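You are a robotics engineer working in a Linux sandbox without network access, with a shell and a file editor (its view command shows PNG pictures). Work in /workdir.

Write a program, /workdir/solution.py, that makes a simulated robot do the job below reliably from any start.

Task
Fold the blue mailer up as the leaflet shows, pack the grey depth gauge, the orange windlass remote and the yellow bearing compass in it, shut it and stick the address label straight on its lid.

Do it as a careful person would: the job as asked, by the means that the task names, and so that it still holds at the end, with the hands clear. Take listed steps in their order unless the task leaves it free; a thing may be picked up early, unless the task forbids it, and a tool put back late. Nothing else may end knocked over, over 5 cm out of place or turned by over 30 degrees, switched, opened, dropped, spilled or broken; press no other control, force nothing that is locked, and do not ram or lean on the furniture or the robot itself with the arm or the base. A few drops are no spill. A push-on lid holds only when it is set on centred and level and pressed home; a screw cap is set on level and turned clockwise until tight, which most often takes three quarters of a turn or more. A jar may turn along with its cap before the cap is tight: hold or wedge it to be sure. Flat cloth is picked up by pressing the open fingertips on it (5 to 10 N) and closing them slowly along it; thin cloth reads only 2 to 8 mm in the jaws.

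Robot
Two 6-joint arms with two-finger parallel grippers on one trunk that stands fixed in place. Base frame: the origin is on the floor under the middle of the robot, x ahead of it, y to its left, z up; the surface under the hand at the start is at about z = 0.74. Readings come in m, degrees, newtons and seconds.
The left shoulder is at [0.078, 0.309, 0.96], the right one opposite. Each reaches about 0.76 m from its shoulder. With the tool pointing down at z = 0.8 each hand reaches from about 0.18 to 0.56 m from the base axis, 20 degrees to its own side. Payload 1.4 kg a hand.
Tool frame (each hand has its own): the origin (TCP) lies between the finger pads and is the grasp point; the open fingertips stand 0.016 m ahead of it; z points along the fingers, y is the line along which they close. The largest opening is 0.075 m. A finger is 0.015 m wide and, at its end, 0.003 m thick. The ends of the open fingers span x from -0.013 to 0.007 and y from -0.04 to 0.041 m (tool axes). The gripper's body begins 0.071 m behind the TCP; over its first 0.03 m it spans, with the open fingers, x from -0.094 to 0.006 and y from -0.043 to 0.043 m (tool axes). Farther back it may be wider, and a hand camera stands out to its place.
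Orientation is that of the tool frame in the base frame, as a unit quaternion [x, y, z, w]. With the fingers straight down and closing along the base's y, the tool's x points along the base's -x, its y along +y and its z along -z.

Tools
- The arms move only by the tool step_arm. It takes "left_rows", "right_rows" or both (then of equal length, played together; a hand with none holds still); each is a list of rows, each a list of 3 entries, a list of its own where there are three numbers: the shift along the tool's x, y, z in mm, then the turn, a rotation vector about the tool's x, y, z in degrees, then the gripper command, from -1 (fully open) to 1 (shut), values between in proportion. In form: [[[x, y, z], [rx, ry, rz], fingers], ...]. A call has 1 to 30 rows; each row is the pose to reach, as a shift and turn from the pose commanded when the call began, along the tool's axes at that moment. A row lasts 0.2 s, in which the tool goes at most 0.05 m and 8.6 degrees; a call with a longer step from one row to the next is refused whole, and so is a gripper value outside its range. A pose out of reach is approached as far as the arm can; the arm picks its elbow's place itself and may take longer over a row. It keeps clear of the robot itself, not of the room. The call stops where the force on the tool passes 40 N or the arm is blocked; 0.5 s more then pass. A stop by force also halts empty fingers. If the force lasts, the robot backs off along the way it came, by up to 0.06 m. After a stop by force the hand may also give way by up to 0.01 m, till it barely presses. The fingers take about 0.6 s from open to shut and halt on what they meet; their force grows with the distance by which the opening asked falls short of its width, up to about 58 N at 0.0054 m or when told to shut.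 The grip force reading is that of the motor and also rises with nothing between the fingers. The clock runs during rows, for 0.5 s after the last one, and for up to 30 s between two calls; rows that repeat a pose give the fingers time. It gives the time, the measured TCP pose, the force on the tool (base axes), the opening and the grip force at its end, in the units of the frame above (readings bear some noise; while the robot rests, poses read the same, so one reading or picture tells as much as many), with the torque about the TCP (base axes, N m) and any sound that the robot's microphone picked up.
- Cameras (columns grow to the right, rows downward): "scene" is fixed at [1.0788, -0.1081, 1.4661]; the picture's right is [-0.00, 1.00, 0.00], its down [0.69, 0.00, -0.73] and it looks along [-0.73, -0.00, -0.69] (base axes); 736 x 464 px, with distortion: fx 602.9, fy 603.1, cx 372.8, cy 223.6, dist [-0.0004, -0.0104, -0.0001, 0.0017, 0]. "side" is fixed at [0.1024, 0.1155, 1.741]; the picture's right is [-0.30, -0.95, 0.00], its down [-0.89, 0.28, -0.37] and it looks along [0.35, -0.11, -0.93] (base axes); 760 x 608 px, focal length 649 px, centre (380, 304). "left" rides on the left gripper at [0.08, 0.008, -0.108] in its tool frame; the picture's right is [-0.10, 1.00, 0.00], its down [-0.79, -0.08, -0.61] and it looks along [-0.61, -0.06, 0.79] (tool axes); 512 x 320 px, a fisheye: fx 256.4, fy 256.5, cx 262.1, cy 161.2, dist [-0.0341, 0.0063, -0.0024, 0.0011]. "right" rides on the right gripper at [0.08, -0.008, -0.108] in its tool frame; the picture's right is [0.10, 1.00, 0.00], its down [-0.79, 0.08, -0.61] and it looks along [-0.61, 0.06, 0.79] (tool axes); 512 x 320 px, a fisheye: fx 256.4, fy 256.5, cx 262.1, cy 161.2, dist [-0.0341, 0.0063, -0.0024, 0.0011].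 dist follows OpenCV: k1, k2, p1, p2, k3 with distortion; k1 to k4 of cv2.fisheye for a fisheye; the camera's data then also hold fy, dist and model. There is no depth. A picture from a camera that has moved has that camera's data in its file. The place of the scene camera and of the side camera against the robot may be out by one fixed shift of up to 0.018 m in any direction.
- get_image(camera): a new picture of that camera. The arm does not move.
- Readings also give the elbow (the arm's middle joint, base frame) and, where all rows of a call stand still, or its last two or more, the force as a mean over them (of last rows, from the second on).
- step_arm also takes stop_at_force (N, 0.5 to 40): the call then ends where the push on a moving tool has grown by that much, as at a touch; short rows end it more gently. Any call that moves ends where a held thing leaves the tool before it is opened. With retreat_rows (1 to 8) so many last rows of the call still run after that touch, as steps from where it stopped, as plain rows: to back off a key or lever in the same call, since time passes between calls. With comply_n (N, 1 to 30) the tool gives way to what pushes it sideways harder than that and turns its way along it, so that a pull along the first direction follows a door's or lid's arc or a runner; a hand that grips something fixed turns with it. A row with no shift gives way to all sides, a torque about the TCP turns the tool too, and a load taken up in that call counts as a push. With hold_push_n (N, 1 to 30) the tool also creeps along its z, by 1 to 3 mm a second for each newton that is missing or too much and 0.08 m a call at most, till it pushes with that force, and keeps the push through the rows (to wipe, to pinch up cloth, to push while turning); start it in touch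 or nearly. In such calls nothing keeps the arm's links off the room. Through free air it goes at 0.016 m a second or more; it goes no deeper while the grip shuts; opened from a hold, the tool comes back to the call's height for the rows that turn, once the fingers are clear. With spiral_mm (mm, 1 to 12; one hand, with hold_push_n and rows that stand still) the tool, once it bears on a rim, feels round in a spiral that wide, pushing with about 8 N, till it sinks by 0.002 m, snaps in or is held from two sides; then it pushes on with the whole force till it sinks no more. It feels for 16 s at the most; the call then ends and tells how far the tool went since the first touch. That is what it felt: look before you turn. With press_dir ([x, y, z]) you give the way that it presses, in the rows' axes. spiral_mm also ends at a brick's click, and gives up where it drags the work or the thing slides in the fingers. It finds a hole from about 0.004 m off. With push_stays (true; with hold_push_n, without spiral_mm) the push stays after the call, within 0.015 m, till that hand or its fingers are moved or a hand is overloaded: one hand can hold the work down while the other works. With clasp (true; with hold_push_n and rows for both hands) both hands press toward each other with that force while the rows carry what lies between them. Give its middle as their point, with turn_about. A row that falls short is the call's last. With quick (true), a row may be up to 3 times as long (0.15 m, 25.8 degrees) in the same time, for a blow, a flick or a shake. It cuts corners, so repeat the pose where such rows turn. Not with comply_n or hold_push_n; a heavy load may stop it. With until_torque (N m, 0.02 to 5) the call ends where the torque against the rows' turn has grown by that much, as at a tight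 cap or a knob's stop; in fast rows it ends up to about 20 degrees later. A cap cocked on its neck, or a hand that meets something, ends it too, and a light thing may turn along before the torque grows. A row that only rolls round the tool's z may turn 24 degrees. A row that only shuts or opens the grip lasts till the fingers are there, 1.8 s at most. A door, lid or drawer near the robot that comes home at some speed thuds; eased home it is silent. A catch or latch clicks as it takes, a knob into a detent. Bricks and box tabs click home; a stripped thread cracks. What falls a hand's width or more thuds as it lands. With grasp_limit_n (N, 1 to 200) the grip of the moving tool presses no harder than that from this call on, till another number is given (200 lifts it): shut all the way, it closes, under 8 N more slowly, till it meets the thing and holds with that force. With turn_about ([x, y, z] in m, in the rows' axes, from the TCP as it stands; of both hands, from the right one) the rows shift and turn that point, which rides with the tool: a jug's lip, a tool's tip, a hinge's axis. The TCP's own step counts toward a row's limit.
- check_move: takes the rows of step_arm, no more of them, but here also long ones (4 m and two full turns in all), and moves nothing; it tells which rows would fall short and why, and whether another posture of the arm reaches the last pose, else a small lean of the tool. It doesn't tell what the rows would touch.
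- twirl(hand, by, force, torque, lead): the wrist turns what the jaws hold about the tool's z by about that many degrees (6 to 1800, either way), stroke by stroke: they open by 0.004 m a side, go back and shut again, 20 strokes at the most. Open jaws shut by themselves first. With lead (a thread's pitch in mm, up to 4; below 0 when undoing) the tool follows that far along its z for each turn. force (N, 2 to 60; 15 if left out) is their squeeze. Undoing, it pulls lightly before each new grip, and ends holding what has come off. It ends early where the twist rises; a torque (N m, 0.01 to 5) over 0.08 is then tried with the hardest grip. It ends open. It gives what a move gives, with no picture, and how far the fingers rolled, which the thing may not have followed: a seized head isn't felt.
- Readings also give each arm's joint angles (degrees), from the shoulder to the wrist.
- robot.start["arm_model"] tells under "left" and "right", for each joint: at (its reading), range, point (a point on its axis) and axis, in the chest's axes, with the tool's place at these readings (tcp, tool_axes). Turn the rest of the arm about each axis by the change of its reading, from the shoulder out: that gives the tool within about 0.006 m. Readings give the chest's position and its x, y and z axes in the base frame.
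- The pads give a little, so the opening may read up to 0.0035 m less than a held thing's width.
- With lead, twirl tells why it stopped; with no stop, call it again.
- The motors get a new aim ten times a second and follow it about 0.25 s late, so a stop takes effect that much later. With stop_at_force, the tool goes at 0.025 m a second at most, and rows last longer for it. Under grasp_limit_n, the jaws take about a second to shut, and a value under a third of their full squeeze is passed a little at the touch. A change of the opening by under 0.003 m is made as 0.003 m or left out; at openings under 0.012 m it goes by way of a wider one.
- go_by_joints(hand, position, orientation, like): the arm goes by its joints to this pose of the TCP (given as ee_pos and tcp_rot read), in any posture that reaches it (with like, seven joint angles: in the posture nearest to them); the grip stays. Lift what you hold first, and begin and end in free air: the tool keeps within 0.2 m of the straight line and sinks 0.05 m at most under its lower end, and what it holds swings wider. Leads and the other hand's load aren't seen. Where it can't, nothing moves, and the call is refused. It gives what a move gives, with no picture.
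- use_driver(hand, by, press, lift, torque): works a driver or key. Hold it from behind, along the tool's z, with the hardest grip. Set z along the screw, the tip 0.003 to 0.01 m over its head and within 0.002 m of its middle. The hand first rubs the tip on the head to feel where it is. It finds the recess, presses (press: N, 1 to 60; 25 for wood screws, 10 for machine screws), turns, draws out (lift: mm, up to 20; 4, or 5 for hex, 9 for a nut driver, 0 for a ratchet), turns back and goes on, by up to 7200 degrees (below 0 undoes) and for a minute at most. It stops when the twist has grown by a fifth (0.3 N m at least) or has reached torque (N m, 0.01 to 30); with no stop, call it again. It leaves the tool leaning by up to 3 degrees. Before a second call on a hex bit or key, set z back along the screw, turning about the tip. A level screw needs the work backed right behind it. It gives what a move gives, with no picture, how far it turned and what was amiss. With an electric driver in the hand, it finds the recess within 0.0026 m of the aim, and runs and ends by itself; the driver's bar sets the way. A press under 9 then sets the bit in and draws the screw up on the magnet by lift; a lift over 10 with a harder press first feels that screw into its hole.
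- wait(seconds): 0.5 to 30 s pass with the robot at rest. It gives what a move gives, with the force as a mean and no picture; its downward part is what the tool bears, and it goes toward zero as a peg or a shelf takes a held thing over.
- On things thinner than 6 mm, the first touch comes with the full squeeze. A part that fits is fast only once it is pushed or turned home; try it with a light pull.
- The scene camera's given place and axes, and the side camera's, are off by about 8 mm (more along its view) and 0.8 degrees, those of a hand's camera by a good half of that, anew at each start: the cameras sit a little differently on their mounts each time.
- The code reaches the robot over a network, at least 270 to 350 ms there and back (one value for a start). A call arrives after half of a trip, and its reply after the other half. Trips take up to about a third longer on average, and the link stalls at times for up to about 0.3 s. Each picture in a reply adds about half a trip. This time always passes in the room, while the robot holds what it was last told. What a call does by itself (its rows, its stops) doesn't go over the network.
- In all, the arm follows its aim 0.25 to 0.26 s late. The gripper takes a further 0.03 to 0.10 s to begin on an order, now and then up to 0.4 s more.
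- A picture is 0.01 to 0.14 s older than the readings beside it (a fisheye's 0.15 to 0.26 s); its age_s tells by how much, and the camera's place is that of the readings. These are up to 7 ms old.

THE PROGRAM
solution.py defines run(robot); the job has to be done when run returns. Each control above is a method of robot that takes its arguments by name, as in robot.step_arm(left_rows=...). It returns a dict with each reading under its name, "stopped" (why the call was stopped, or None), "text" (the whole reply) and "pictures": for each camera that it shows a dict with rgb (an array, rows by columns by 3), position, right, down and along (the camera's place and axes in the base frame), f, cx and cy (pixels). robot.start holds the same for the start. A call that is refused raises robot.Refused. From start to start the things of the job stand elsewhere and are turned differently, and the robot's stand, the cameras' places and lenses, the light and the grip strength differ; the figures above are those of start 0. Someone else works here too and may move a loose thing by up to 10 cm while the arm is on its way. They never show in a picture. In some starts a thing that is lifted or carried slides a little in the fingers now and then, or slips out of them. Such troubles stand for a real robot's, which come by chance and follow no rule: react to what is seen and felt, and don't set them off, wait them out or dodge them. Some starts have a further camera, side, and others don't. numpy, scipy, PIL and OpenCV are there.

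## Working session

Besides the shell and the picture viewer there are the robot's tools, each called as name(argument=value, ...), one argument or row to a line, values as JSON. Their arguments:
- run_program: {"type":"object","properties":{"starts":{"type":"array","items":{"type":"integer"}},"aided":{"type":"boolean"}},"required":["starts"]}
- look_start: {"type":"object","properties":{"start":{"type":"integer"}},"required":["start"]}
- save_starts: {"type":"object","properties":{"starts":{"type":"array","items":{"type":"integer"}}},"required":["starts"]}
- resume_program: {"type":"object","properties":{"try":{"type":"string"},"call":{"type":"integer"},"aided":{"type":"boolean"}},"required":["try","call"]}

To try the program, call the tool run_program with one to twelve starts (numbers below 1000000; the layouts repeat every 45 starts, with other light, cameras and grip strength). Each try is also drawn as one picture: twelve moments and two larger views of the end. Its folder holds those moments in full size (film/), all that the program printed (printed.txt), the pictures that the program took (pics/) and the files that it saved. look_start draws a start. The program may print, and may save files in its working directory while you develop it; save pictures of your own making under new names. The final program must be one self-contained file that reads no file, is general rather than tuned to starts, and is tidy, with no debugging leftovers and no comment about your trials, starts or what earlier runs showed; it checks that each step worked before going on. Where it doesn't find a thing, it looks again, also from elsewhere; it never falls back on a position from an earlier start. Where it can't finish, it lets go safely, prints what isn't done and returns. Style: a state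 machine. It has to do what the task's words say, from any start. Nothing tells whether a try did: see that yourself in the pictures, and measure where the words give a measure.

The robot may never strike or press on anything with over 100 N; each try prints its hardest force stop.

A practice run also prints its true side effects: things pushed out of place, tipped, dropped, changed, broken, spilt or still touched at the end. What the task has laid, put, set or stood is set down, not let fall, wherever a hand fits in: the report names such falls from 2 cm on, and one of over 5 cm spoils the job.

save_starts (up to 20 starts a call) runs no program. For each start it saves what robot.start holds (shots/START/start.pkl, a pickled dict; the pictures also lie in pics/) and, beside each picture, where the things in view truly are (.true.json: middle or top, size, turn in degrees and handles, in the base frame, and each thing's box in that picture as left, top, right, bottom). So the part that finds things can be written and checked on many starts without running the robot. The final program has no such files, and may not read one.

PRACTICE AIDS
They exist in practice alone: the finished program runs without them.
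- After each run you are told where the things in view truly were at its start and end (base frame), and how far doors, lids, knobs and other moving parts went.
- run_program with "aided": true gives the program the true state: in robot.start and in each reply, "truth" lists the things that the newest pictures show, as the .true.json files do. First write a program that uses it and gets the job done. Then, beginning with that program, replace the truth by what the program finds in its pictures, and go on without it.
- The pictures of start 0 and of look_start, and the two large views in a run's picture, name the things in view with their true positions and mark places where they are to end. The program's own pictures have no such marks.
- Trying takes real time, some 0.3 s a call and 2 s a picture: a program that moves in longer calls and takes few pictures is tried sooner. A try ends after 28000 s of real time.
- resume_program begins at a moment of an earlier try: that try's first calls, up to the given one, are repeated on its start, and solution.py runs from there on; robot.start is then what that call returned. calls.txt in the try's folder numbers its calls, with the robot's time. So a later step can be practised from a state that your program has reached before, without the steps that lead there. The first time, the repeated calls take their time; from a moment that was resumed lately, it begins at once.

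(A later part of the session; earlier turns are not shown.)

```bash
cd /workdir/dev; cat p70_job.py
```

```text
# ---------------------------------------------------------------- the job

LABELLING = [(-0.028, 0.028), (-100, 100), (0, 40), EITHER, EITHER, (8, 40)]


class Job(Hands):
    """The states of the job. Each either finds its work done or does one step of it, and names the next state."""

    def __init__(self, robot):
        super().__init__(robot)
        self.places = {}  # of the board, the leaflet, the label and the items that are not packed
        self.packed, self.labelled, self.front_top = [], False, 148
        self.grip = None   # the tool's pose in the frame of what it carries
        self.taken = None  # the manoeuvre with which that was picked up

    def note(self, name, place):
        """Keeps a thing's place, and the hands away from it."""
        self.places[name] = place
        if name == 'board':
            foot = on_table(spot_of(place) - (0, 0, 180 * round(yaw_of(place) / 180)))
            self.places[name] = shift(0, 0, BOARD_TOP - TABLE) @ foot
            self.room.add(name, foot, (*BOARD.half, BOARD_TOP - TABLE))
            self.room.add('basket', foot @ shift(0.07, 0.25, 0), (0.23, 0.15, 0.1))
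        elif name == 'leaflet':
            self.room.add(name, place @ shift(-0.003, 0, 0) @ LEAFLET_BOX, (0.1, 0.23, 0.16))
        elif name == 'label':
            self.room.add('feeder', on_table(spot_of(place @ shift(FEEDER[0], 0, 0))), (0.06, 0.06, FEEDER_TOP - TABLE))
            self.room.add(name, place, (*LABEL.half, 0.001))
        else:
            self.room.add(name, place, (*ITEMS[name].half, ITEMS[name].height))

    def over_mailer(self, place, beyond=0.0):
        return depth_inside('floor', carry(inverse(self.mailer.place), place[:3, 3])) > -beyond

    def ground_at(self, place):
        """The level and the shades of what an item would lie on there."""
        if (abs(carry(inverse(self.places['board']), place[:3, 3])[:2]) < BOARD.half).all():
            return BOARD_TOP, ('green',)
        if self.over_mailer(place):
            return TABLE + CARD, ('blue',)
        return TABLE, GROUND

    def sight(self, name, views):
        """Looks for a thing where it was, then round about, then everywhere; tells whether the views show it."""
        shape, level = {'board': (BOARD, BOARD_TOP), 'label': (LABEL, FEEDER_TOP)}.get(name) or (ITEMS[name], BOARD_TOP)

        def guesses():
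            if name in self.places:
                yield self.places[name].copy()
            for known in [name] + ['board'] * (name in ITEMS):
                if known in self.places:
                    x, y = self.places[known][:2, 3]
                    yield search(views, shape, level, region=(x - 0.16, x + 0.16, y - 0.14, y + 0.14))[0]
            yield search(views, shape, level)[0]

        for place in guesses():
            other = ('dark', 'wood') if name == 'label' else None
            if name in ITEMS:
                place[2, 3], other = self.ground_at(place)
            place, match = refine(views, shape, place, (0.01, 0.01, 10), self.random, card=self.mailer.frames(), other=other)
            if match > 0.42 and not (name == 'label' and self.over_mailer(place, 0.03)):
                self.note(name, place)
                return True
        return False

    def seek_out(self, name, hand, point=None):
        """Looks for a thing from near where it was, and if need be from other places."""
        point = self.places[name][:3, 3] if point is None else point
        for wander in (0, 0.04, 0.1, 0.2):
            view = self.behold(hand, point + wander * unit(self.random.normal(size=3) * (1, 1, 0)))
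            if self.sight(name, [view] + (self.eyes.views(*self.eyes.fixed) if wander else [])):
                return
        raise Setback(f'the {name} is not to be seen')

    def approach(self, name, errand):
        """Takes a hand to the start of its errand at a loose thing, looks at that again, and gives the manoeuvre."""
        first, before = errand()['hover'][0], self.places[name]
        self.travel(errand.hand, first.pose, first.told)
        seen = self.sight(name, self.eyes.views(errand.hand, 'scene'))
        way, angle = apart(before, self.places[name])
        if not seen or way > 0.012 or angle > 10:
            raise Setback(f'the {name} is not where it was')
        self.room.remove(name)
        steps = errand()
        self.motion.move(errand.hand, steps['hover'])
        self.motion.settle([errand.hand])
        return steps

    def check_grip(self, shape, views, doubt, sag=np.eye(4)):
        """Looks how a thing lies in the fingers, in which it may have slid; tells whether the views show it there."""
        expected = self.arms[self.carrier].pose @ inverse(self.grip) @ sag
        place, match = refine(views, shape, expected, doubt, self.random)
        way, angle = apart(expected, place)
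        if match > 0.42 and (way > 0.004 or angle > 3):
            self.grip = inverse(place) @ expected @ self.grip
        return match > 0.3

    def left_to_do(self):
        done = {'fold the mailer up': len(self.locked) == 2} | {f'pack the {name}': name in self.packed for name in ITEMS}
        done |= {'shut the lid': self.mailer is not None and self.mailer.folds['lid'] > 84, 'stick the label on': self.labelled}
        return [step for step in done if not done[step]]

    def give_up(self):
        """Puts back what a hand carries, and takes both hands away."""
        with contextlib.suppress(Setback):
            if self.carrier:
                hand, steps, self.carrier = self.carrier, self.taken, None
                self.travel(hand, steps['lift'][-1].pose, 0)
                self.motion.move(hand, steps['lift'][::-1] + steps['shut'] + 2 * steps['enter'] + steps['hover'], speed=0.012, slips=3)
        with contextlib.suppress(Setback):
            self.cramped = True
            self.recover()

    def survey(self):
        self.find_blank()
        self.calibrate()
        return 'find the things'

    def find_things(self):
        middle, fixed = self.mailer.place[:3, 3], self.eyes.views(*self.eyes.fixed)
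        ahead = [self.behold(hand, middle + (0.33, 0.1 * s, 0), unit(2 * X - Z), 0.1) for hand, s in SIDE.items()]
        aside = {hand: middle + (0.17, 0.31 * s, 0) for hand, s in SIDE.items()}
        views = self.look(ahead + [self.behold(hand, aside[hand], radius=0.1) for hand in SIDE] + fixed).views
        leaflet, score = search(views[:4], LEAFLET, TABLE, 0.003, 2, yaws=(-14, 15),
                                region=(middle[0] + 0.22, middle[0] + 0.55, middle[1] - 0.45, middle[1] + 0.45))
        if score > 0.45:
            self.note('leaflet', leaflet)
        for name in ('board', 'label', *ITEMS):
            hand = 'right' if name == 'label' else 'left'
            if not self.sight(name, views):
                self.seek_out(name, hand, self.places['board'][:3, 3] if name in ITEMS else aside[hand])
        self.wish = vector(0.385, min(self.places['board'][1, 3] - 0.34, -0.06), 5)
        return 'crease the flaps'

    def crease_flaps(self):
        """Creases the inner walls, so that a finger fits under them, and stands the back ears up."""
        folds = self.mailer.folds
        inners = [side + ' inner' for side in SIDE if folds[side + ' inner'] < 9]
        ears = sorted((side + ' back ear' for side in ('right', 'left') if folds[side + ' back ear'] < 76), key=lambda name: -folds[name])
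        for name in inners:
            if not ears or (folds[ears[0]] < 6 and self.choose(self.pinching(name, (-0.012, 0.012)))[0] > TIGHT):
                self.pinch(name, (-0.012, 0.012))
                return 'crease the flaps'
        if not ears:
            return 'lift the back'
        if folds[ears[0]] < 6:
            self.pinch(max(ears, key=lambda name: min(self.choose(self.pinching(name, (0.075, 0.104)))[0], ROOMY)), (0.075, 0.104))
        else:
            self.push_over(ears[0], (0.075, 0.104), 148, 15)
        return 'crease the flaps'

    def hoisting(self, tops, end=None):
        return [option for top in tops for side in ('right', 'left')
                for option in self.cranking(side + ' back ear', 'back', [top], BACK_EAR_GRIP, [side], end)]

    def lift_back(self):
        """Creases the back wall, which lifts the lid off the table."""
        back = self.mailer.folds['back']
        if back > 41:
            return 'fold the front'
        self.crank_over('back', self.hoisting([90, 84] if back > 18 else [90, 84, 58]), dict.fromkeys(['back'] + self.handles(), 3))
        return 'lift the back'

    def fold_front(self):
        front = self.mailer.folds['front']
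        if front > 85.5:
            return 'fold the ears'
        if front < 17:
            self.pinch('front', (-0.085, 0.085))
        else:
            self.front_top = min(self.front_top + (88 - front) / 0.6, 156) if front > 70 else 148
            self.push_over('front', (-0.085, 0.085), self.front_top, 21)
        return 'fold the front'

    def fold_ears(self):
        for name in [side + part for part in (' front ear', ' back ear') for side in ('right', 'left')]:
            angle, along = self.mailer.folds[name], (-0.112, -0.085) if 'front' in name else (0.085, 0.112)
            if not 76 < angle < 97:
                options = self.cranking(name, name, [147 if angle < 90 else 86], [along, (0.02, 0.045), (-130, 130), EITHER],
                                        hands_for(name), 85)
                self.crank_over(name, options, {name: 3}, 25)
                return 'fold the ears'
        return 'lock the walls'

    def hoist_back(self):
        """One hand raises the back wall by its ear and holds it, so that the other can roll the far side wall in."""
        top = 89.5 - 0.4 * self.mailer.folds['lid']
        options = [[hoist, self.raising(side, {'back': 90}), self.rolling(side, {'back': 90, side + ' outer': 45})]
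                   for hoist, in self.hoisting([top], top) for side in [OTHER[hoist.hand]]]
        options.sort(key=lambda option: -self.mailer.folds[option[1].hand + ' outer'] // 25)
        worker, steps = self.begin(options, self.bearing_down(), dict.fromkeys(['back'] + self.handles(), 3))
        hand, last = worker.hand, steps['work'][-1]
        self.grasp(hand, steps, 200)
        self.unsure = {'back': (30, 90)}
        self.motion.move(hand, steps['work'])
        hold = Step(last.pose, CARD, -8 * Z, told=0, moment=last.moment)
        self.motion.move(hand, [hold] * 2)
        self.mailer = self.mailer.folded({'back': 88})
        self.let_go()
        self.look(self.eyes.views(OTHER[hand], 'scene'), doubts={'back': 3, 'lid': 3})
        if self.mailer.folds['back'] < 84:
            raise Setback('the back wall is not upright')
        self.hoist, self.unsure = (hand, hold, steps['leave']), {}
        return 'lock the walls'

    def lock_walls(self):
        if self.locked:
            self.wish = vector(0.37, min(self.places['board'][1, 3] - 0.23, 0), 0)
        if len(self.locked) == 2:
            return 'fetch an item'
        if not self.locked and not self.hoist:
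            return 'hoist the back'
        side = OTHER[self.locked[0] if self.locked else self.hoist[0]]
        outer, top, inner = (self.mailer.folds[name] for name in wall_parts(side))
        if outer > 82 and top + inner > 165:
            self.seat_side(side)
        elif outer > 30:
            self.roll_side(side)
        elif inner < 42:
            self.raise_side(side)
        else:
            options = self.cranking(side + ' inner', side + ' outer', (86, 72), INNER_GRIP, [side])
            self.crank_over(side + ' outer', options, {side + ' inner': 3}, 25)
        return 'lock the walls'

    @property
    def item(self):
        """The item that is to be packed next."""
        return next((name for name in ITEMS if name not in self.packed), None)

    def laying(self, grip, cant, spin):
        shape = ITEMS[self.item]
        slot = self.mailer.place @ shift(*SLOTS[self.item], CARD) @ frame(turn(Z, spin if shape.turns == 1 else 90 + 90 * sign(spin)))
        return lay(self.mailer, shape, slot, grip, cant)

    def fetch_item(self):
        name = self.item
        if self.carrier:
            return 'lay the item'
        if name is None:
            return 'fold the lid flaps'
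        self.park('right')
        self.seek_out(name, 'left')
        self.room.remove(name)
        if self.over_mailer(self.places[name]):
            self.packed.append(name)
            return 'fetch an item'
        shape, round_one = ITEMS[name], ITEMS[name].turns == 1
        along = 0.4 * shape.half[0] * (not round_one)
        bounds = [(-along, along), (-45, 45), EITHER, (-180, 180) if round_one else (-32, 32), (-8, 8)]

        def taking(place, *p):
            return take(self.mailer, shape, place, item_grip(shape, *p[:3]), *p[3:])

        def packing(*p):
            return fetching(taking(self.places[name], *p[:5]), self.laying(item_grip(shape, *p[:3]), *p[5:]))

        def nudging(times):
            def build(face, offset, length, *p):
                after, steps = nudge(self.mailer, shape, self.places[name], face, offset, length, *p[:3])
                low = moved_balls(shift(0, 0, 0.02) @ after, item_balls(shape) - (0, 0, 0.009, 0))
                steps.margins = [self.room.gaps(low).min(-1) / 0.004 + 1]
                return fetching(steps, taking(nudge(self.mailer, shape, self.places[name], face, offset, times * length, *p[:3])[0], *p[3:]))
            return Errand('left', build, [(0, 3.99), (-0.75, 0.75), (0.015, 0.04)] + ANY_LEAN + bounds)

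        if self.choose(either(SIDE, lambda *p: taking(self.places[name], *p), bounds))[0] < 0.3:
            pusher = self.roomiest(map(nudging, (1, 2, 3)), self.parked('right'), 0.2)
            if pusher.margin > 0.05:
                steps = self.approach(name, pusher)
                self.motion.move('left', steps['enter'] + steps['work'] + steps['leave'], speed=0.006)
                self.note(name, nudge(self.mailer, shape, self.places[name], *pusher.numbers[:6])[0])
                return 'fetch an item'
        worker = self.prepare(either(SIDE, packing, bounds + [(-12, 12), (-180, 180)]))[0]
        self.park(OTHER[worker.hand])
        steps = self.approach(name, worker)
        self.grasp(worker.hand, steps, 25, 2 * shape.half[1] - 0.008)
        self.carrier, self.taken, self.grip = worker.hand, steps, item_grip(shape, *worker.numbers[:3])
        self.motion.move(worker.hand, steps['lift'], speed=0.015)
        return 'lay the item'

    def lay_item(self):
        name, hand = self.item, self.carrier
        if not hand:
            return 'fetch an item'
        shape = ITEMS[name]
        if self.arms[hand].opening < 2 * shape.half[1] - 0.008:
            print(f'The {name} has slipped out of the fingers.')
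            self.carrier = None
            return 'fetch an item'
        self.park(OTHER[hand])
        worker = self.plan(Errand(hand, lambda *p: self.laying(self.grip, *p), [(-12, 12), (-180, 180)]), self.posture(OTHER[hand]))
        self.arrive(worker, held=moved_balls(inverse(self.grip), item_balls(shape)))
        self.check_grip(shape, [self.eyes.last[hand]], (0.025, 0.001, 1))
        steps = worker()
        self.motion.move(hand, steps['hover'] + steps['lower'], speed=0.012)
        self.carrier, self.places[name] = None, shift(0, 0, CARD) @ on_table(spot_of(steps['lower'][-1].pose @ inverse(self.grip)))
        self.motion.move(hand, steps['leave'], speed=0.012, slips=3)
        return 'fetch an item'

    def fold_lid_flaps(self):
        folds = self.mailer.folds
        for name in ('right wing', 'left wing'):
            if folds[name] < 35:
                options = self.cranking(name, name, (110, 98), [(0.15, 0.235), (0.015, 0.048), (-100, 100), EITHER], [name.split()[0]], gap=0.018)
                self.crank_over(name, options, {name: 3, 'lid': 3})
                return 'fold the lid flaps'
            if folds[name] < 83:
                self.squeeze_over(name, 158)
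                return 'fold the lid flaps'
        if folds['tuck'] > 36:
            return 'shut the lid'
        options = self.cranking('tuck', 'tuck', (90, 80), [(-0.08, 0.08), (0.012, 0.05), (-110, 110), EITHER], SIDE, gap=0.018)
        self.crank_over('tuck', options, {'tuck': 3, 'lid': 3})
        return 'fold the lid flaps'

    def labelling(self):
        def build(across, askew, pitch, flip, about, slope):
            shut = self.mailer.folded({'lid': 90, 'tuck': 90})
            steps = fetching(peel(shut, self.places['label'], across, askew, pitch, flip),
                             apply_label(shut, label_held(across, askew, pitch, flip), about, slope))
            steps.liking = steps.liking - (pitch / 50) ** 2 - (askew / 150) ** 2
            return steps

        self.room.remove('label')
        return Errand('right', build, LABELLING)

    def shut_lid(self):
        """One hand stands behind the mailer while the other one shuts it."""
        lid, tuck = self.mailer.folds['lid'], self.mailer.folds['tuck']
        if lid > 84 and tuck > 80:
            return 'clear away' if self.labelled else 'peel the label'
        if lid > 56:
            return 'open the lid' if lid + tuck < 165 else 'press the lid'

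        def backing(worker):
            states, along = self.states_of(worker), worker.numbers[0]
            return [Errand(OTHER[worker.hand], lambda *p: backstop(states(), *p), [(along - 0.012, along + 0.012)] + ANY_LEAN)]

        options = either(SIDE, lambda *p: shut(self.mailer, *p), [(-0.03, 0.03), (0.022, 0.04), (-15, 20), (-40, 40), EITHER])
        worker, steps = self.begin([option + [self.labelling()] for option in options], backing, {'tuck': 2, 'lid': 3})
        hand, self.unsure = worker.hand, {'lid': (0, 92), 'tuck': (40, 110)}
        self.motion.move(hand, steps['enter'], speed=0.012, grasp_limit_n=200)
        self.motion.move(hand, steps['tip'], speed=0.008)
        self.mailer = steps['tip'][-1].card
        self.motion.follow({hand: steps['lead']}, 0.003, speed=0.005, slips=3)
        self.mailer = self.mailer.folded({'lid': 88, 'tuck': 92})
        self.motion.move(hand, steps['press'], speed=0.006, rate=3, slips=3)
        self.motion.wait(10)
        self.motion.move(hand, steps['leave'], speed=0.01)
        self.let_go()
        self.check_lid()
        return 'shut the lid'

    def check_lid(self):
        """Looks at the mailer's front from both sides, where a tuck that has missed its place would stand out."""
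        front = carry(self.mailer.place, (-0.07, 0, 0.05))
        views = [self.behold(hand, front, turned(self.mailer.place, unit(-SIDE[hand] * Y - 0.8 * Z))) for hand in SIDE]
        guesses = [self.mailer.folded({'lid': lid, 'tuck': tuck}) for lid in range(50, 91, 4) for tuck in (45, 55, 65, 176 - 0.95 * lid)]
        self.mailer = guesses[coverage(self.look(views, 0.005, 2).views, guesses).argmax()]
        self.look(views, doubts={'lid': 4, 'tuck': 5 * (self.mailer.folds['tuck'] < 70)})
        self.unsure = {}

    def press_lid(self):
        worker, steps = self.begin(either(SIDE, lambda *p: press_home(self.mailer, *p), [(-0.04, 0.04)] + ANY_LEAN), doubts={'lid': 3})
        self.unsure = {'lid': (50, 92)}
        self.motion.move(worker.hand, steps['press'], speed=0.006)
        self.motion.wait(10)
        self.motion.move(worker.hand, steps['leave'], speed=0.01)
        self.check_lid()
        return 'shut the lid'

    def open_lid(self):
        """Lifts a lid that has come down with its tuck outside."""
        options = self.cranking('tuck', 'lid', [40], [(-0.08, 0.08), (0.012, 0.05), (-130, 130), EITHER], SIDE, 40, 0.018)
        worker, steps = self.begin(options, doubts={'lid': 3, 'tuck': 3})
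        self.grasp(worker.hand, steps)
        self.unsure = {'lid': (30, 92)}
        self.motion.move(worker.hand, steps['work'] + steps['leave'], speed=0.01, slips=3)
        self.verify(worker.hand, {'lid': 40})
        return 'shut the lid'

    def peel_label(self):
        if self.carrier:
            return 'lay the label'
        self.park('left')
        self.seek_out('label', 'right')
        worker = self.prepare([[self.labelling()]])[0]
        steps = self.approach('label', worker)
        self.motion.move('right', steps['enter'], speed=0.01)
        self.motion.settle(['right'])
        self.motion.move('right', steps['shut'], grasp_limit_n=200)
        self.carrier, self.taken, self.grip = 'right', steps, label_held(*worker.numbers[:4])
        self.motion.move('right', steps['lift'], speed=0.006)
        return 'lay the label'

    def lay_label(self):
        if not self.carrier:
            return 'press the label'
        self.park('left')
        worker = self.plan(Errand('right', lambda *p: apply_label(self.mailer, self.grip, *p), LABELLING[4:]), self.posture('left'))
        self.travel('right', shift(0, 0, 0.02) @ worker()['hover'][0].pose, 0, moved_balls(inverse(self.grip), LABEL_BALLS))
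        sag = label_point(LABEL_DROOP)
        label = self.arms['right'].pose @ inverse(self.grip) @ sag
        views = self.look([self.behold('left', label[:3, 3], -label[:3, 2], 0.04), self.eyes.view('scene')]).views
        if not self.check_grip(LABEL, views, (0.012, 0.02, 25), sag) and self.sight('label', self.eyes.views(*self.eyes.fixed)):
            print('The label is still on the feeder.')
            self.carrier = None
            return 'peel the label'
        steps = worker()
        self.motion.move('right', steps['hover'])
        self.motion.settle(['right'])
        self.motion.move('right', steps['lower'], speed=0.006)
        self.carrier = None
        self.motion.move('right', [step for step in steps['leave'] for _ in range(2)], speed=0.006, slips=3)
        return 'press the label'

    def press_label(self):
        self.park('left')
        spot = self.mailer.place @ shift(*LABEL_SPOT)
        views = self.look([self.behold('right', spot[:3, 3]), self.eyes.view('scene')]).views
        place, match = refine(views, LABEL, self.mailer.place @ shift(*LABEL_SPOT), (0.02, 0.02, 15), self.random, other=('blue',))
        if match < 0.42:
            print('The label is not on the lid.')
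            return 'peel the label'
        on_lid = inverse(self.mailer.place) @ place
        worker, steps = self.begin(either(('right', 'left'), lambda *p: dab(self.mailer, self.mailer.place @ on_lid, *p), [EITHER, (-30, 30)]))
        self.motion.move(worker.hand, steps['work'] + steps['leave'], speed=0.012)
        self.labelled = True
        self.check_lid()
        return 'shut the lid'

    def clear_away(self):
        for hand in SIDE:
            self.park(hand)
        return 'done'


# state: (what it does, how often it may be entered)
STATES = {
    'survey': (Job.survey, 4),
    'find the things': (Job.find_things, 4),
    'crease the flaps': (Job.crease_flaps, 18),
    'lift the back': (Job.lift_back, 8),
    'fold the front': (Job.fold_front, 14),
    'fold the ears': (Job.fold_ears, 10),
    'hoist the back': (Job.hoist_back, 6),
    'lock the walls': (Job.lock_walls, 24),
    'fetch an item': (Job.fetch_item, 28),
    'lay the item': (Job.lay_item, 12),
    'fold the lid flaps': (Job.fold_lid_flaps, 14),
    'shut the lid': (Job.shut_lid, 10),
    'press the lid': (Job.press_lid, 3),
    'open the lid': (Job.open_lid, 3),
    'peel the label': (Job.peel_label, 5),
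    'lay the label': (Job.lay_label, 4),
    'press the label': (Job.press_label, 4),
    'clear away': (Job.clear_away, 3),
}
```

```bash
cd /workdir/dev; cat p56_lid.py p57_pack.py p44_things.py
```

```text
# ---------------------------------------------------------------- ways to close the lid

TUCK_LEVER = 0.044


def squeeze(states, name, along, out, lean, cant, flip):
    """Folds a wing far over with one fingertip while the other finger lies behind the lid."""
    flip, touch, base = sign(flip), [name, 'lid'], Flap(states[0].folded({name: 0}), name)
    local = turn(Y, cant) @ turn(Z, lean) @ turn(Y, 90) @ leaning(90 * flip)
    lead = 0.0005 - 0.0055 * np.tanh(local[..., 0, 0] * 20)

    def step(state, clear=0.0, wider=0.0):
        flap, angle = Flap(state, name), state.folds[name]
        contact = flap.point(along, out, -CARD / 2 - clear)
        height = (contact - base.frame[:3, 3]) @ base.axes[:, 2]
        opening = np.maximum((height + CARD / 2 + 0.002) / abs(local[..., 2, 1]) - 0.003 * (angle < 90), 0.006) + wider
        side = flip * (opening / 2 + 0.003 * (angle < 90) - wider / 2)
        pose = tool_at(base.axes @ local, contact, vector(lead, side, TIP))
        force = state.efforts[name] * flap.moment / out * math.sin(math.radians(angle)) * (clear == 0)
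        return Step(pose, opening, scaled(-base.axes[:, 0], force), contact, state, touch)

    first, last = states[0], states[-1]
    free = step(last, 0.001, 0.014)
    return Manoeuvre(
        margins=[(Flap(first, name).inside(along, out) - 0.008) / 0.005], liking=-(cant / 40) ** 2,
        hover=[step(first, 0.022)], enter=[step(first, 0.005)], fold=[step(state) for state in states[1:-1]],
        leave=[step(last), free, Step(backed_off(free.pose, 0.06), free.opening, card=last, touch=touch)])


def shut(mailer, along, reach, first_tilt, lean, flip):
    """One fingertip on the tuck tips the lid over. With the other one on the lid, reach from its front, it then bends
    the tuck in and leads it behind the front wall, and that other one presses the lid home."""
    flip, rest, start, touch = sign(flip), mailer.folds['tuck'], mailer.folds['lid'], ['tuck', 'lid']
    over = max(50, start + 1)
    states = bending(mailer, {'lid': max(20, start + 0.5), 'tuck': rest + 9}, {'lid': over, 'tuck': rest + 15},
                     *({'lid': over + k, 'tuck': max(angle, rest + 16)} for k, angle in enumerate((76, 88, 98, 107, 115), 1)),
                     {'lid': 59}, {'lid': 63, 'tuck': 114}, {'lid': 67, 'tuck': 111})
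    count = sum(state.folds['tuck'] < rest + 15.5 for state in states)

    def tips(state, clear=0.0):
        lid = Flap(state, 'lid')
        return Flap(state, 'tuck').point(along, TUCK_LEVER, -CARD / 2 - clear), lid.point(along, lid.length - reach, -CARD / 2 - clear)

    def jaws(state):
        chord = np.subtract(*tips(state)) @ mailer.place[:3, :3]
        return np.degrees(np.arctan2(-chord[..., 2], -chord[..., 0])), size(chord)

    def held(tilt, opening, point, finger):
        rotation = mailer.place[:3, :3] @ turn(Y, -tilt) @ leaning(90 * flip, 0, lean)
        return tool_at(rotation, point, vector(corner(lean), finger * flip * (opening / 2 + 0.0005), TIP))

    def tipping(state, clear=0.0):
        share, (tilt, opening) = (state.folds['lid'] - start) / (over - start), jaws(states[count - 1])
        contact, opening = tips(state, clear + 0.002 * (1 - share))[0], 0.02 + share * (opening - 0.02)
        force = 2.0 * (clear == 0) * Flap(state, 'tuck').axes[:, 2]
        return Step(held(first_tilt + share * (tilt - 3 - first_tilt), opening, contact, 1), opening, force, contact, state, touch)

    def leading(state):
        (front, rear), (tilt, opening), lid, tuck = tips(state), jaws(state), Flap(state, 'lid'), Flap(state, 'tuck')
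        bend = 0.9 * state.efforts['tuck'] * tuck.moment / TUCK_LEVER * tuck.axes[:, 2]
        closing = cross(front - lid.point(along, 0), bend) @ -lid.axes[:, 1]
        bear = scaled(lid.axes[:, 2], np.maximum(state.efforts['lid'] * lid.moment - closing, 0) / (lid.length - reach))
        return Step(held(tilt, opening, front, 1), opening, bend + bear, front, state, touch, opening - 0.0005, cross(rear - front, bear))

    def pressing(angle, tilt, opening, force, clear=0.0):
        state = mailer.folded({'lid': angle, 'tuck': 176 - 0.95 * angle})
        contact = tips(state, clear)[1]
        return Step(held(tilt, opening, contact, -1), opening, force * Flap(state, 'lid').axes[:, 2], contact, state, touch)

    tilt, opening = jaws(states[-1])
    return Manoeuvre(
        liking=-(lean / 60) ** 2 - (along / 0.05) ** 2 - (first_tilt / 60) ** 2 - ((reach - 0.035) / 0.03) ** 2, snug=0.3,
        hover=[tipping(mailer, 0.02)], enter=[tipping(mailer, 0.004)], tip=[tipping(state) for state in states[:count]],
        lead=[leading(state) for state in states[count:]],
        press=[pressing(68, tilt - 8, opening + 0.008, 3), pressing(70, 18, 0.066, 3), pressing(80, 10, 0.07, 4), pressing(91, 4, 0.07, 5)],
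        leave=[pressing(90, 4, 0.07, 0, clear) for clear in (0.003, 0.035)])


def press_home(mailer, along, *angles):
    """Presses a lid down with the shut fingers, its tuck being already behind the front wall."""
    def step(angle, force=0.0, clear=0.0):
        state = mailer.folded({'lid': angle, 'tuck': 176 - 0.95 * angle})
        lid = Flap(state, 'lid')
        contact = lid.point(along, lid.length - 0.025, -CARD / 2 - clear)
        return Step(tool_at(leaning(*angles), contact), 0, -force * Z, contact, state, ['lid', 'tuck'])

    start = mailer.folds['lid']
    return Manoeuvre(
        liking=-leaning(*angles)[..., 2, 2] - (along / 0.05) ** 2, hover=[step(start, 0, 0.02)],
        press=[step(start, 0, 0.002)] + [step(angle, 7) for angle in np.linspace(start, 91, 4)],
        leave=[step(90, 0, 0.003), step(90, 0, 0.035)])


def backstop(states, along, *angles):
    """Stands the shut fingers on the table behind the back wall, so that the mailer cannot be pushed away."""
    rotation = leaning(*angles)
    rim = (FINGER_RIM - (0, 0, TIP)) @ np.swapaxes(rotation, -1, -2)
    rise = -rim[..., 2].min(-1)
    ahead = np.where(rim[..., 2] + rise[..., None] < 0.072, -rim[..., 0], -1).max(-1)

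    def step(back=0.001, up=0.0, force=0.0, card=None):
        pose = states[0].place @ tool_at(rotation, vector(0.063 + ahead + back, along, rise + up))
        return Step(pose, 0, -force * Z, card=card, touch=['back'])

    return Manoeuvre(
        margins=[(0.022 - ahead) / 0.012], liking=rotation[..., 2, 2] * -0.5 - 20 * ahead,
        hover=[step(0.012, 0.025, card=states[0])], enter=[step(0.004, 0.004), step()], shut=[],
        work=[step(force=12, card=state) for state in states], leave=[step(), step(0.012, 0.03, card=states[-1])])


# ---------------------------------------------------------------- ways to handle the items

SLOTS = dict(zip(ITEMS, ((0.012, 0.051), (0.006, -0.002), (0.008, -0.056))))


def item_balls(shape):
    """An item as balls in its own frame."""
    (length, width), radius = shape.half - 0.011, 0.012
    return np.array([(x, y, shape.height / 2, radius) for x in np.linspace(-length, length, 4) for y in (-width, 0, width)])


def item_grip(shape, along, lean, flip):
    """The tool's pose in the frame of an item that it holds across its width."""
    return tool_at(leaning(90 - 90 * sign(flip), 0, lean), vector(along, 0, 0.0055), vector(corner(lean), 0, TIP))


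def take(mailer, shape, place, grip, askew, tilt):
    """Takes an item up; the jaws may come down askew, and then turn it as they shut."""
    width, middle = 2 * shape.half[1], np.array([0, 0, shape.height / 2])
    slant = np.radians(askew) * (shape.turns > 1)
    chord = width / np.cos(slant) + 0.014 * abs(np.tan(slant))
    opening = np.minimum(chord + 0.016, OPEN)
    pose = place @ frame(turn(Z, askew)) @ hinge(middle, X, tilt) @ grip
    return Manoeuvre(
        margins=[(OPEN - chord) / 0.008], liking=-(slant / 0.6) ** 2 - (tilt / 15) ** 2,
        hover=[Step(backed_off(pose, 0.04), opening, card=mailer)], enter=[Step(pose, opening, card=mailer)],
        shut=[Step(pose, width, told=0)] * 2,
        lift=[Step(shift(0, 0, 0.01) @ pose, width, told=0), Step(backed_off(shift(0, 0, 0.015) @ pose, 0.03), width, card=mailer, told=0)])


def nudge(mailer, shape, place, face, offset, length, *angles):
    """Pushes an item along and round with the shut fingers; also gives where that should leave it."""
    inward = turned(turn(Z, 90 * np.floor(face)), X)
    half, beside = np.r_[shape.half, 0], cross(Z, inward)
    contact = -inward * half + scaled(beside * half, offset)
    rotation, way, angle = leaning(*angles), turned(place, inward), 0
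    rim = (FINGER_RIM - (0, 0, TIP)) @ np.swapaxes(rotation, -1, -2)
    rise = 0.004 - rim[..., 2].min(-1)
    ahead = np.where(rim[..., 2] + rise[..., None] < shape.height + 0.002, (rim * way[..., None, :]).sum(-1), -1).max(-1)
    for _ in range(4):
        lever = turned(turn(Z, angle), contact)
        angle = angle + np.degrees(cross(lever, inward)[..., 2] * length / 4 / (size(half) ** 2 / 3 + size(contact) ** 2))
    after = place @ frame(turn(Z, angle), contact + scaled(inward, length) - turned(turn(Z, angle), contact))

    def step(on, up=0.0, force=0.0):
        tip = carry(place, contact) + scaled(way, on - ahead) + scaled(Z, rise + up)
        return Step(tool_at(rotation, tip), 0, force * way, card=mailer)

    return after, Manoeuvre(hover=[step(-0.006, 0.026)], enter=[step(-0.006)], work=[step(0), step(length, 0, 0.7)],
                            leave=[step(length - 0.005), step(length - 0.005, 0.03)])


def lay(mailer, shape, place, grip, cant, drop=0.09):
    """Lowers an item to its place, canted about its length, and lets it go."""
    width = 2 * shape.half[1]
    pose = place @ hinge(vector(0, -sign(cant) * shape.half[1], 0), X, cant) @ grip
    free = shift(*(mailer.place[:3, 0] * -0.005)) @ pose
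    return Manoeuvre(
        liking=-(cant / 20) ** 2, hover=[Step(shift(0, 0, drop) @ free, width, card=mailer, told=0)],
        lower=[Step(shift(0, 0, up) @ free, width, card=mailer, told=0) for up in (0.05, 0.025)]
        + [Step(shift(0, 0, 0.006) @ pose, width, told=0), Step(pose, width, -2 * Z, told=0)],
        leave=[Step(pose, width + 0.005, card=mailer)] * 2
        + [Step(shift(0, 0, up) @ free, width + 0.005, card=mailer) for up in (0.035, 0.08)])


def fetching(fetch, bring):
    """A manoeuvre at a loose thing and one at the mailer, as one."""
    for step in fetch.steps:
        step.loose = True
    return Manoeuvre(list(fetch.margins) + list(bring.margins), fetch.liking + bring.liking, **fetch.parts,
                     **{'then ' + part: steps for part, steps in bring.parts.items()})


# ---------------------------------------------------------------- the things on the table

GROUND, GREYS = ('wood', 'green', 'blue'), ('grey', 'dark', 'white')
BOARD_TOP, FEEDER_TOP = TABLE + 0.009, TABLE + 0.075


def rounded(length, width, radius, middle=0.0):
    """The outline of a rectangle with round corners, its length along x."""
    return np.array([(middle + sx * (length / 2 - radius) + radius * math.cos(a), sy * (width / 2 - radius) + radius * math.sin(a))
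                     for k, (sx, sy) in enumerate(((1, 1), (-1, 1), (-1, -1), (1, -1)))
                     for a in np.radians(90 * k + np.linspace(5, 85, 5))])


class Shape:
    """How a thing looks: outlines that have its own shades, within others (or a rim) that have the other shades.

    sheen names the shades that its edge may also have, where it gleams or blurs into the ground.
    """

    def __init__(self, outlines, height, own, other=GROUND, around=None, turns=180, sheen=()):
        self.outlines, self.height, self.own, self.other, self.around, self.turns = outlines, height, own, other, around, turns
        self.half, self.sheen = abs(np.vstack(outlines)).max(0), sheen

    def patterns(self, yaw, cell):
        half = int((size(np.vstack(self.around or self.outlines)).max() + 0.026) / cell)
        inner, outer = np.zeros((2, 2 * half + 1, 2 * half + 1), np.uint8)
        for image, outlines in ((inner, self.outlines), (outer, self.around or ())):
            for outline in outlines:
                corners = (outline @ turn(Z, yaw)[:2, :2].T / cell + half)[:, ::-1]
                cv2.fillPoly(image, [(8 * corners).round().astype(np.int32)], 1, shift=3)
        if not self.around:
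            outer = cv2.dilate(inner, np.ones((9, 9), np.uint8))
        outer &= 1 - inner
        return np.float32(inner / inner.sum()), np.float32(-(outer / outer.sum()))

    def rim(self, count=48):
        """Evenly spaced points of the first outline, and its normals there."""
        loop = np.vstack([self.outlines[0], self.outlines[0][:1]])
        way = np.r_[0, np.cumsum(size(np.diff(loop, axis=0)))]
        points, ahead = (vector(*(np.interp(np.arange(count) * way[-1] / count + on, way, c) for c in loop.T), 0)
                         for on in (0, 1e-4))
        return points, unit(cross(ahead - points, Z))


FEEDER = (0.039, 0.118, 0.12)
BLANK = Shape([panel[3] for panel in PANELS.values()], 0, ['blue'], ['wood', 'green', 'teal', 'orange', 'yellow'], turns=360)
BOARD = Shape([rounded(0.28, 0.16, 0.002)], 0, ['green'], ['wood', 'blue'])
LABEL = Shape([rounded(0.09, 0.07, 0.001)], 0, ['white'], ['dark'], [rounded(*FEEDER[1:], 0.002, FEEDER[0])], 360)
LEAFLET = Shape([rounded(0.03, 0.42, 0.001, 0.015)], 0, GREYS, around=[rounded(0.055, 0.48, 0.001, 0.0025)], turns=360)
LEAFLET_BOX = frame(turn(Y, 28)) @ shift(0.1, 0, 0.14)
ITEMS = {'grey depth gauge': Shape([rounded(0.075, 0.052, 0.006)], 0.018, GREYS),
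         'orange windlass remote': Shape([rounded(0.1, 0.042, 0.006)], 0.018, ['orange'], sheen=['wood']),
         'yellow bearing compass': Shape([rounded(0.056, 0.056, 0.028)], 0.019, ['yellow'], turns=1, sheen=['wood', 'white'])}


def search(views, shape, level, cell=0.004, step=10, region=(-0.15, 1.0, -0.85, 0.8), yaws=None):
    """The place where the views best show a shape that stands at a level, and how well."""
    xs, ys = np.arange(*region[:2], cell), np.arange(*region[2:], cell)
    maps = np.array([view.from_above(view.evidence(shape.own, shape.other), level + shape.height / 2, xs, ys)
                     for view in views])
    evidence, best = (maps.sum(0) / np.maximum(abs(maps).sum(0), 1)).astype(np.float32), (-np.inf,)
    for yaw in range(*(yaws or (0, shape.turns)), step):
        inner, outer = (np.maximum(cv2.matchTemplate(np.pad(evidence, len(pattern) // 2), pattern, cv2.TM_CCORR), 0)
                        for pattern in shape.patterns(yaw, cell))
        _, score, _, (j, i) = cv2.minMaxLoc(inner * outer)
        best = max(best, (math.sqrt(score), yaw, xs[i], ys[j]))
    return frame(turn(Z, best[1]), (best[2], best[3], level)), best[0]


def outline_match(views, shape, places, other=None, card=None):
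    """How well the views show the shape's silhouette at each of the places, up to 1; card is what may hide it."""
    points, normals = shape.rim()
    places, middle = places[:, None], np.median(places, 0)
    total, count = 0, 0
    for view in views:
        eye = carry(inverse(frame(middle[:3, :3], middle[:3, 3])), view.eye)
        edge = points + scaled(Z, shape.height * (((eye - points) * normals).sum(1) < 0))
        seen = view.shows(view.project(carry(middle, edge))) & ~view.hidden(carry(middle, edge))
        if card is not None:
            seen &= first_hits(card, view.eye, carry(middle, edge + 0.004 * normals + 0.004 * Z))[0] > 0.995
        if seen.any():
            image = view.evidence([*shape.own, *shape.sheen], other or shape.other)
            for out in (0.001, 0.0025, 0.004):
                inner, outer = (view.sample(image, view.project(carry(places, (edge + way * normals)[seen])))
                                for way in (-out, out))
                total, count = total + (inner - outer).sum(1), count + 2 * seen.sum()
    return total / max(count, 100) + np.zeros(len(places))


def refine(views, shape, place, doubt, random, **options):
    """The best place within doubt (m along x, m along y, degrees) of the given one, and its match."""
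    def places(tries):
        return place @ frame(turn(Z, tries[..., 2] * (shape.turns > 1)), tries * (1, 1, 0))

    best, match = optimise(lambda tries: outline_match(views, shape, places(tries), **options),
                           -np.array(doubt), doubt, random, 150, 7)
    return places(best), match
```

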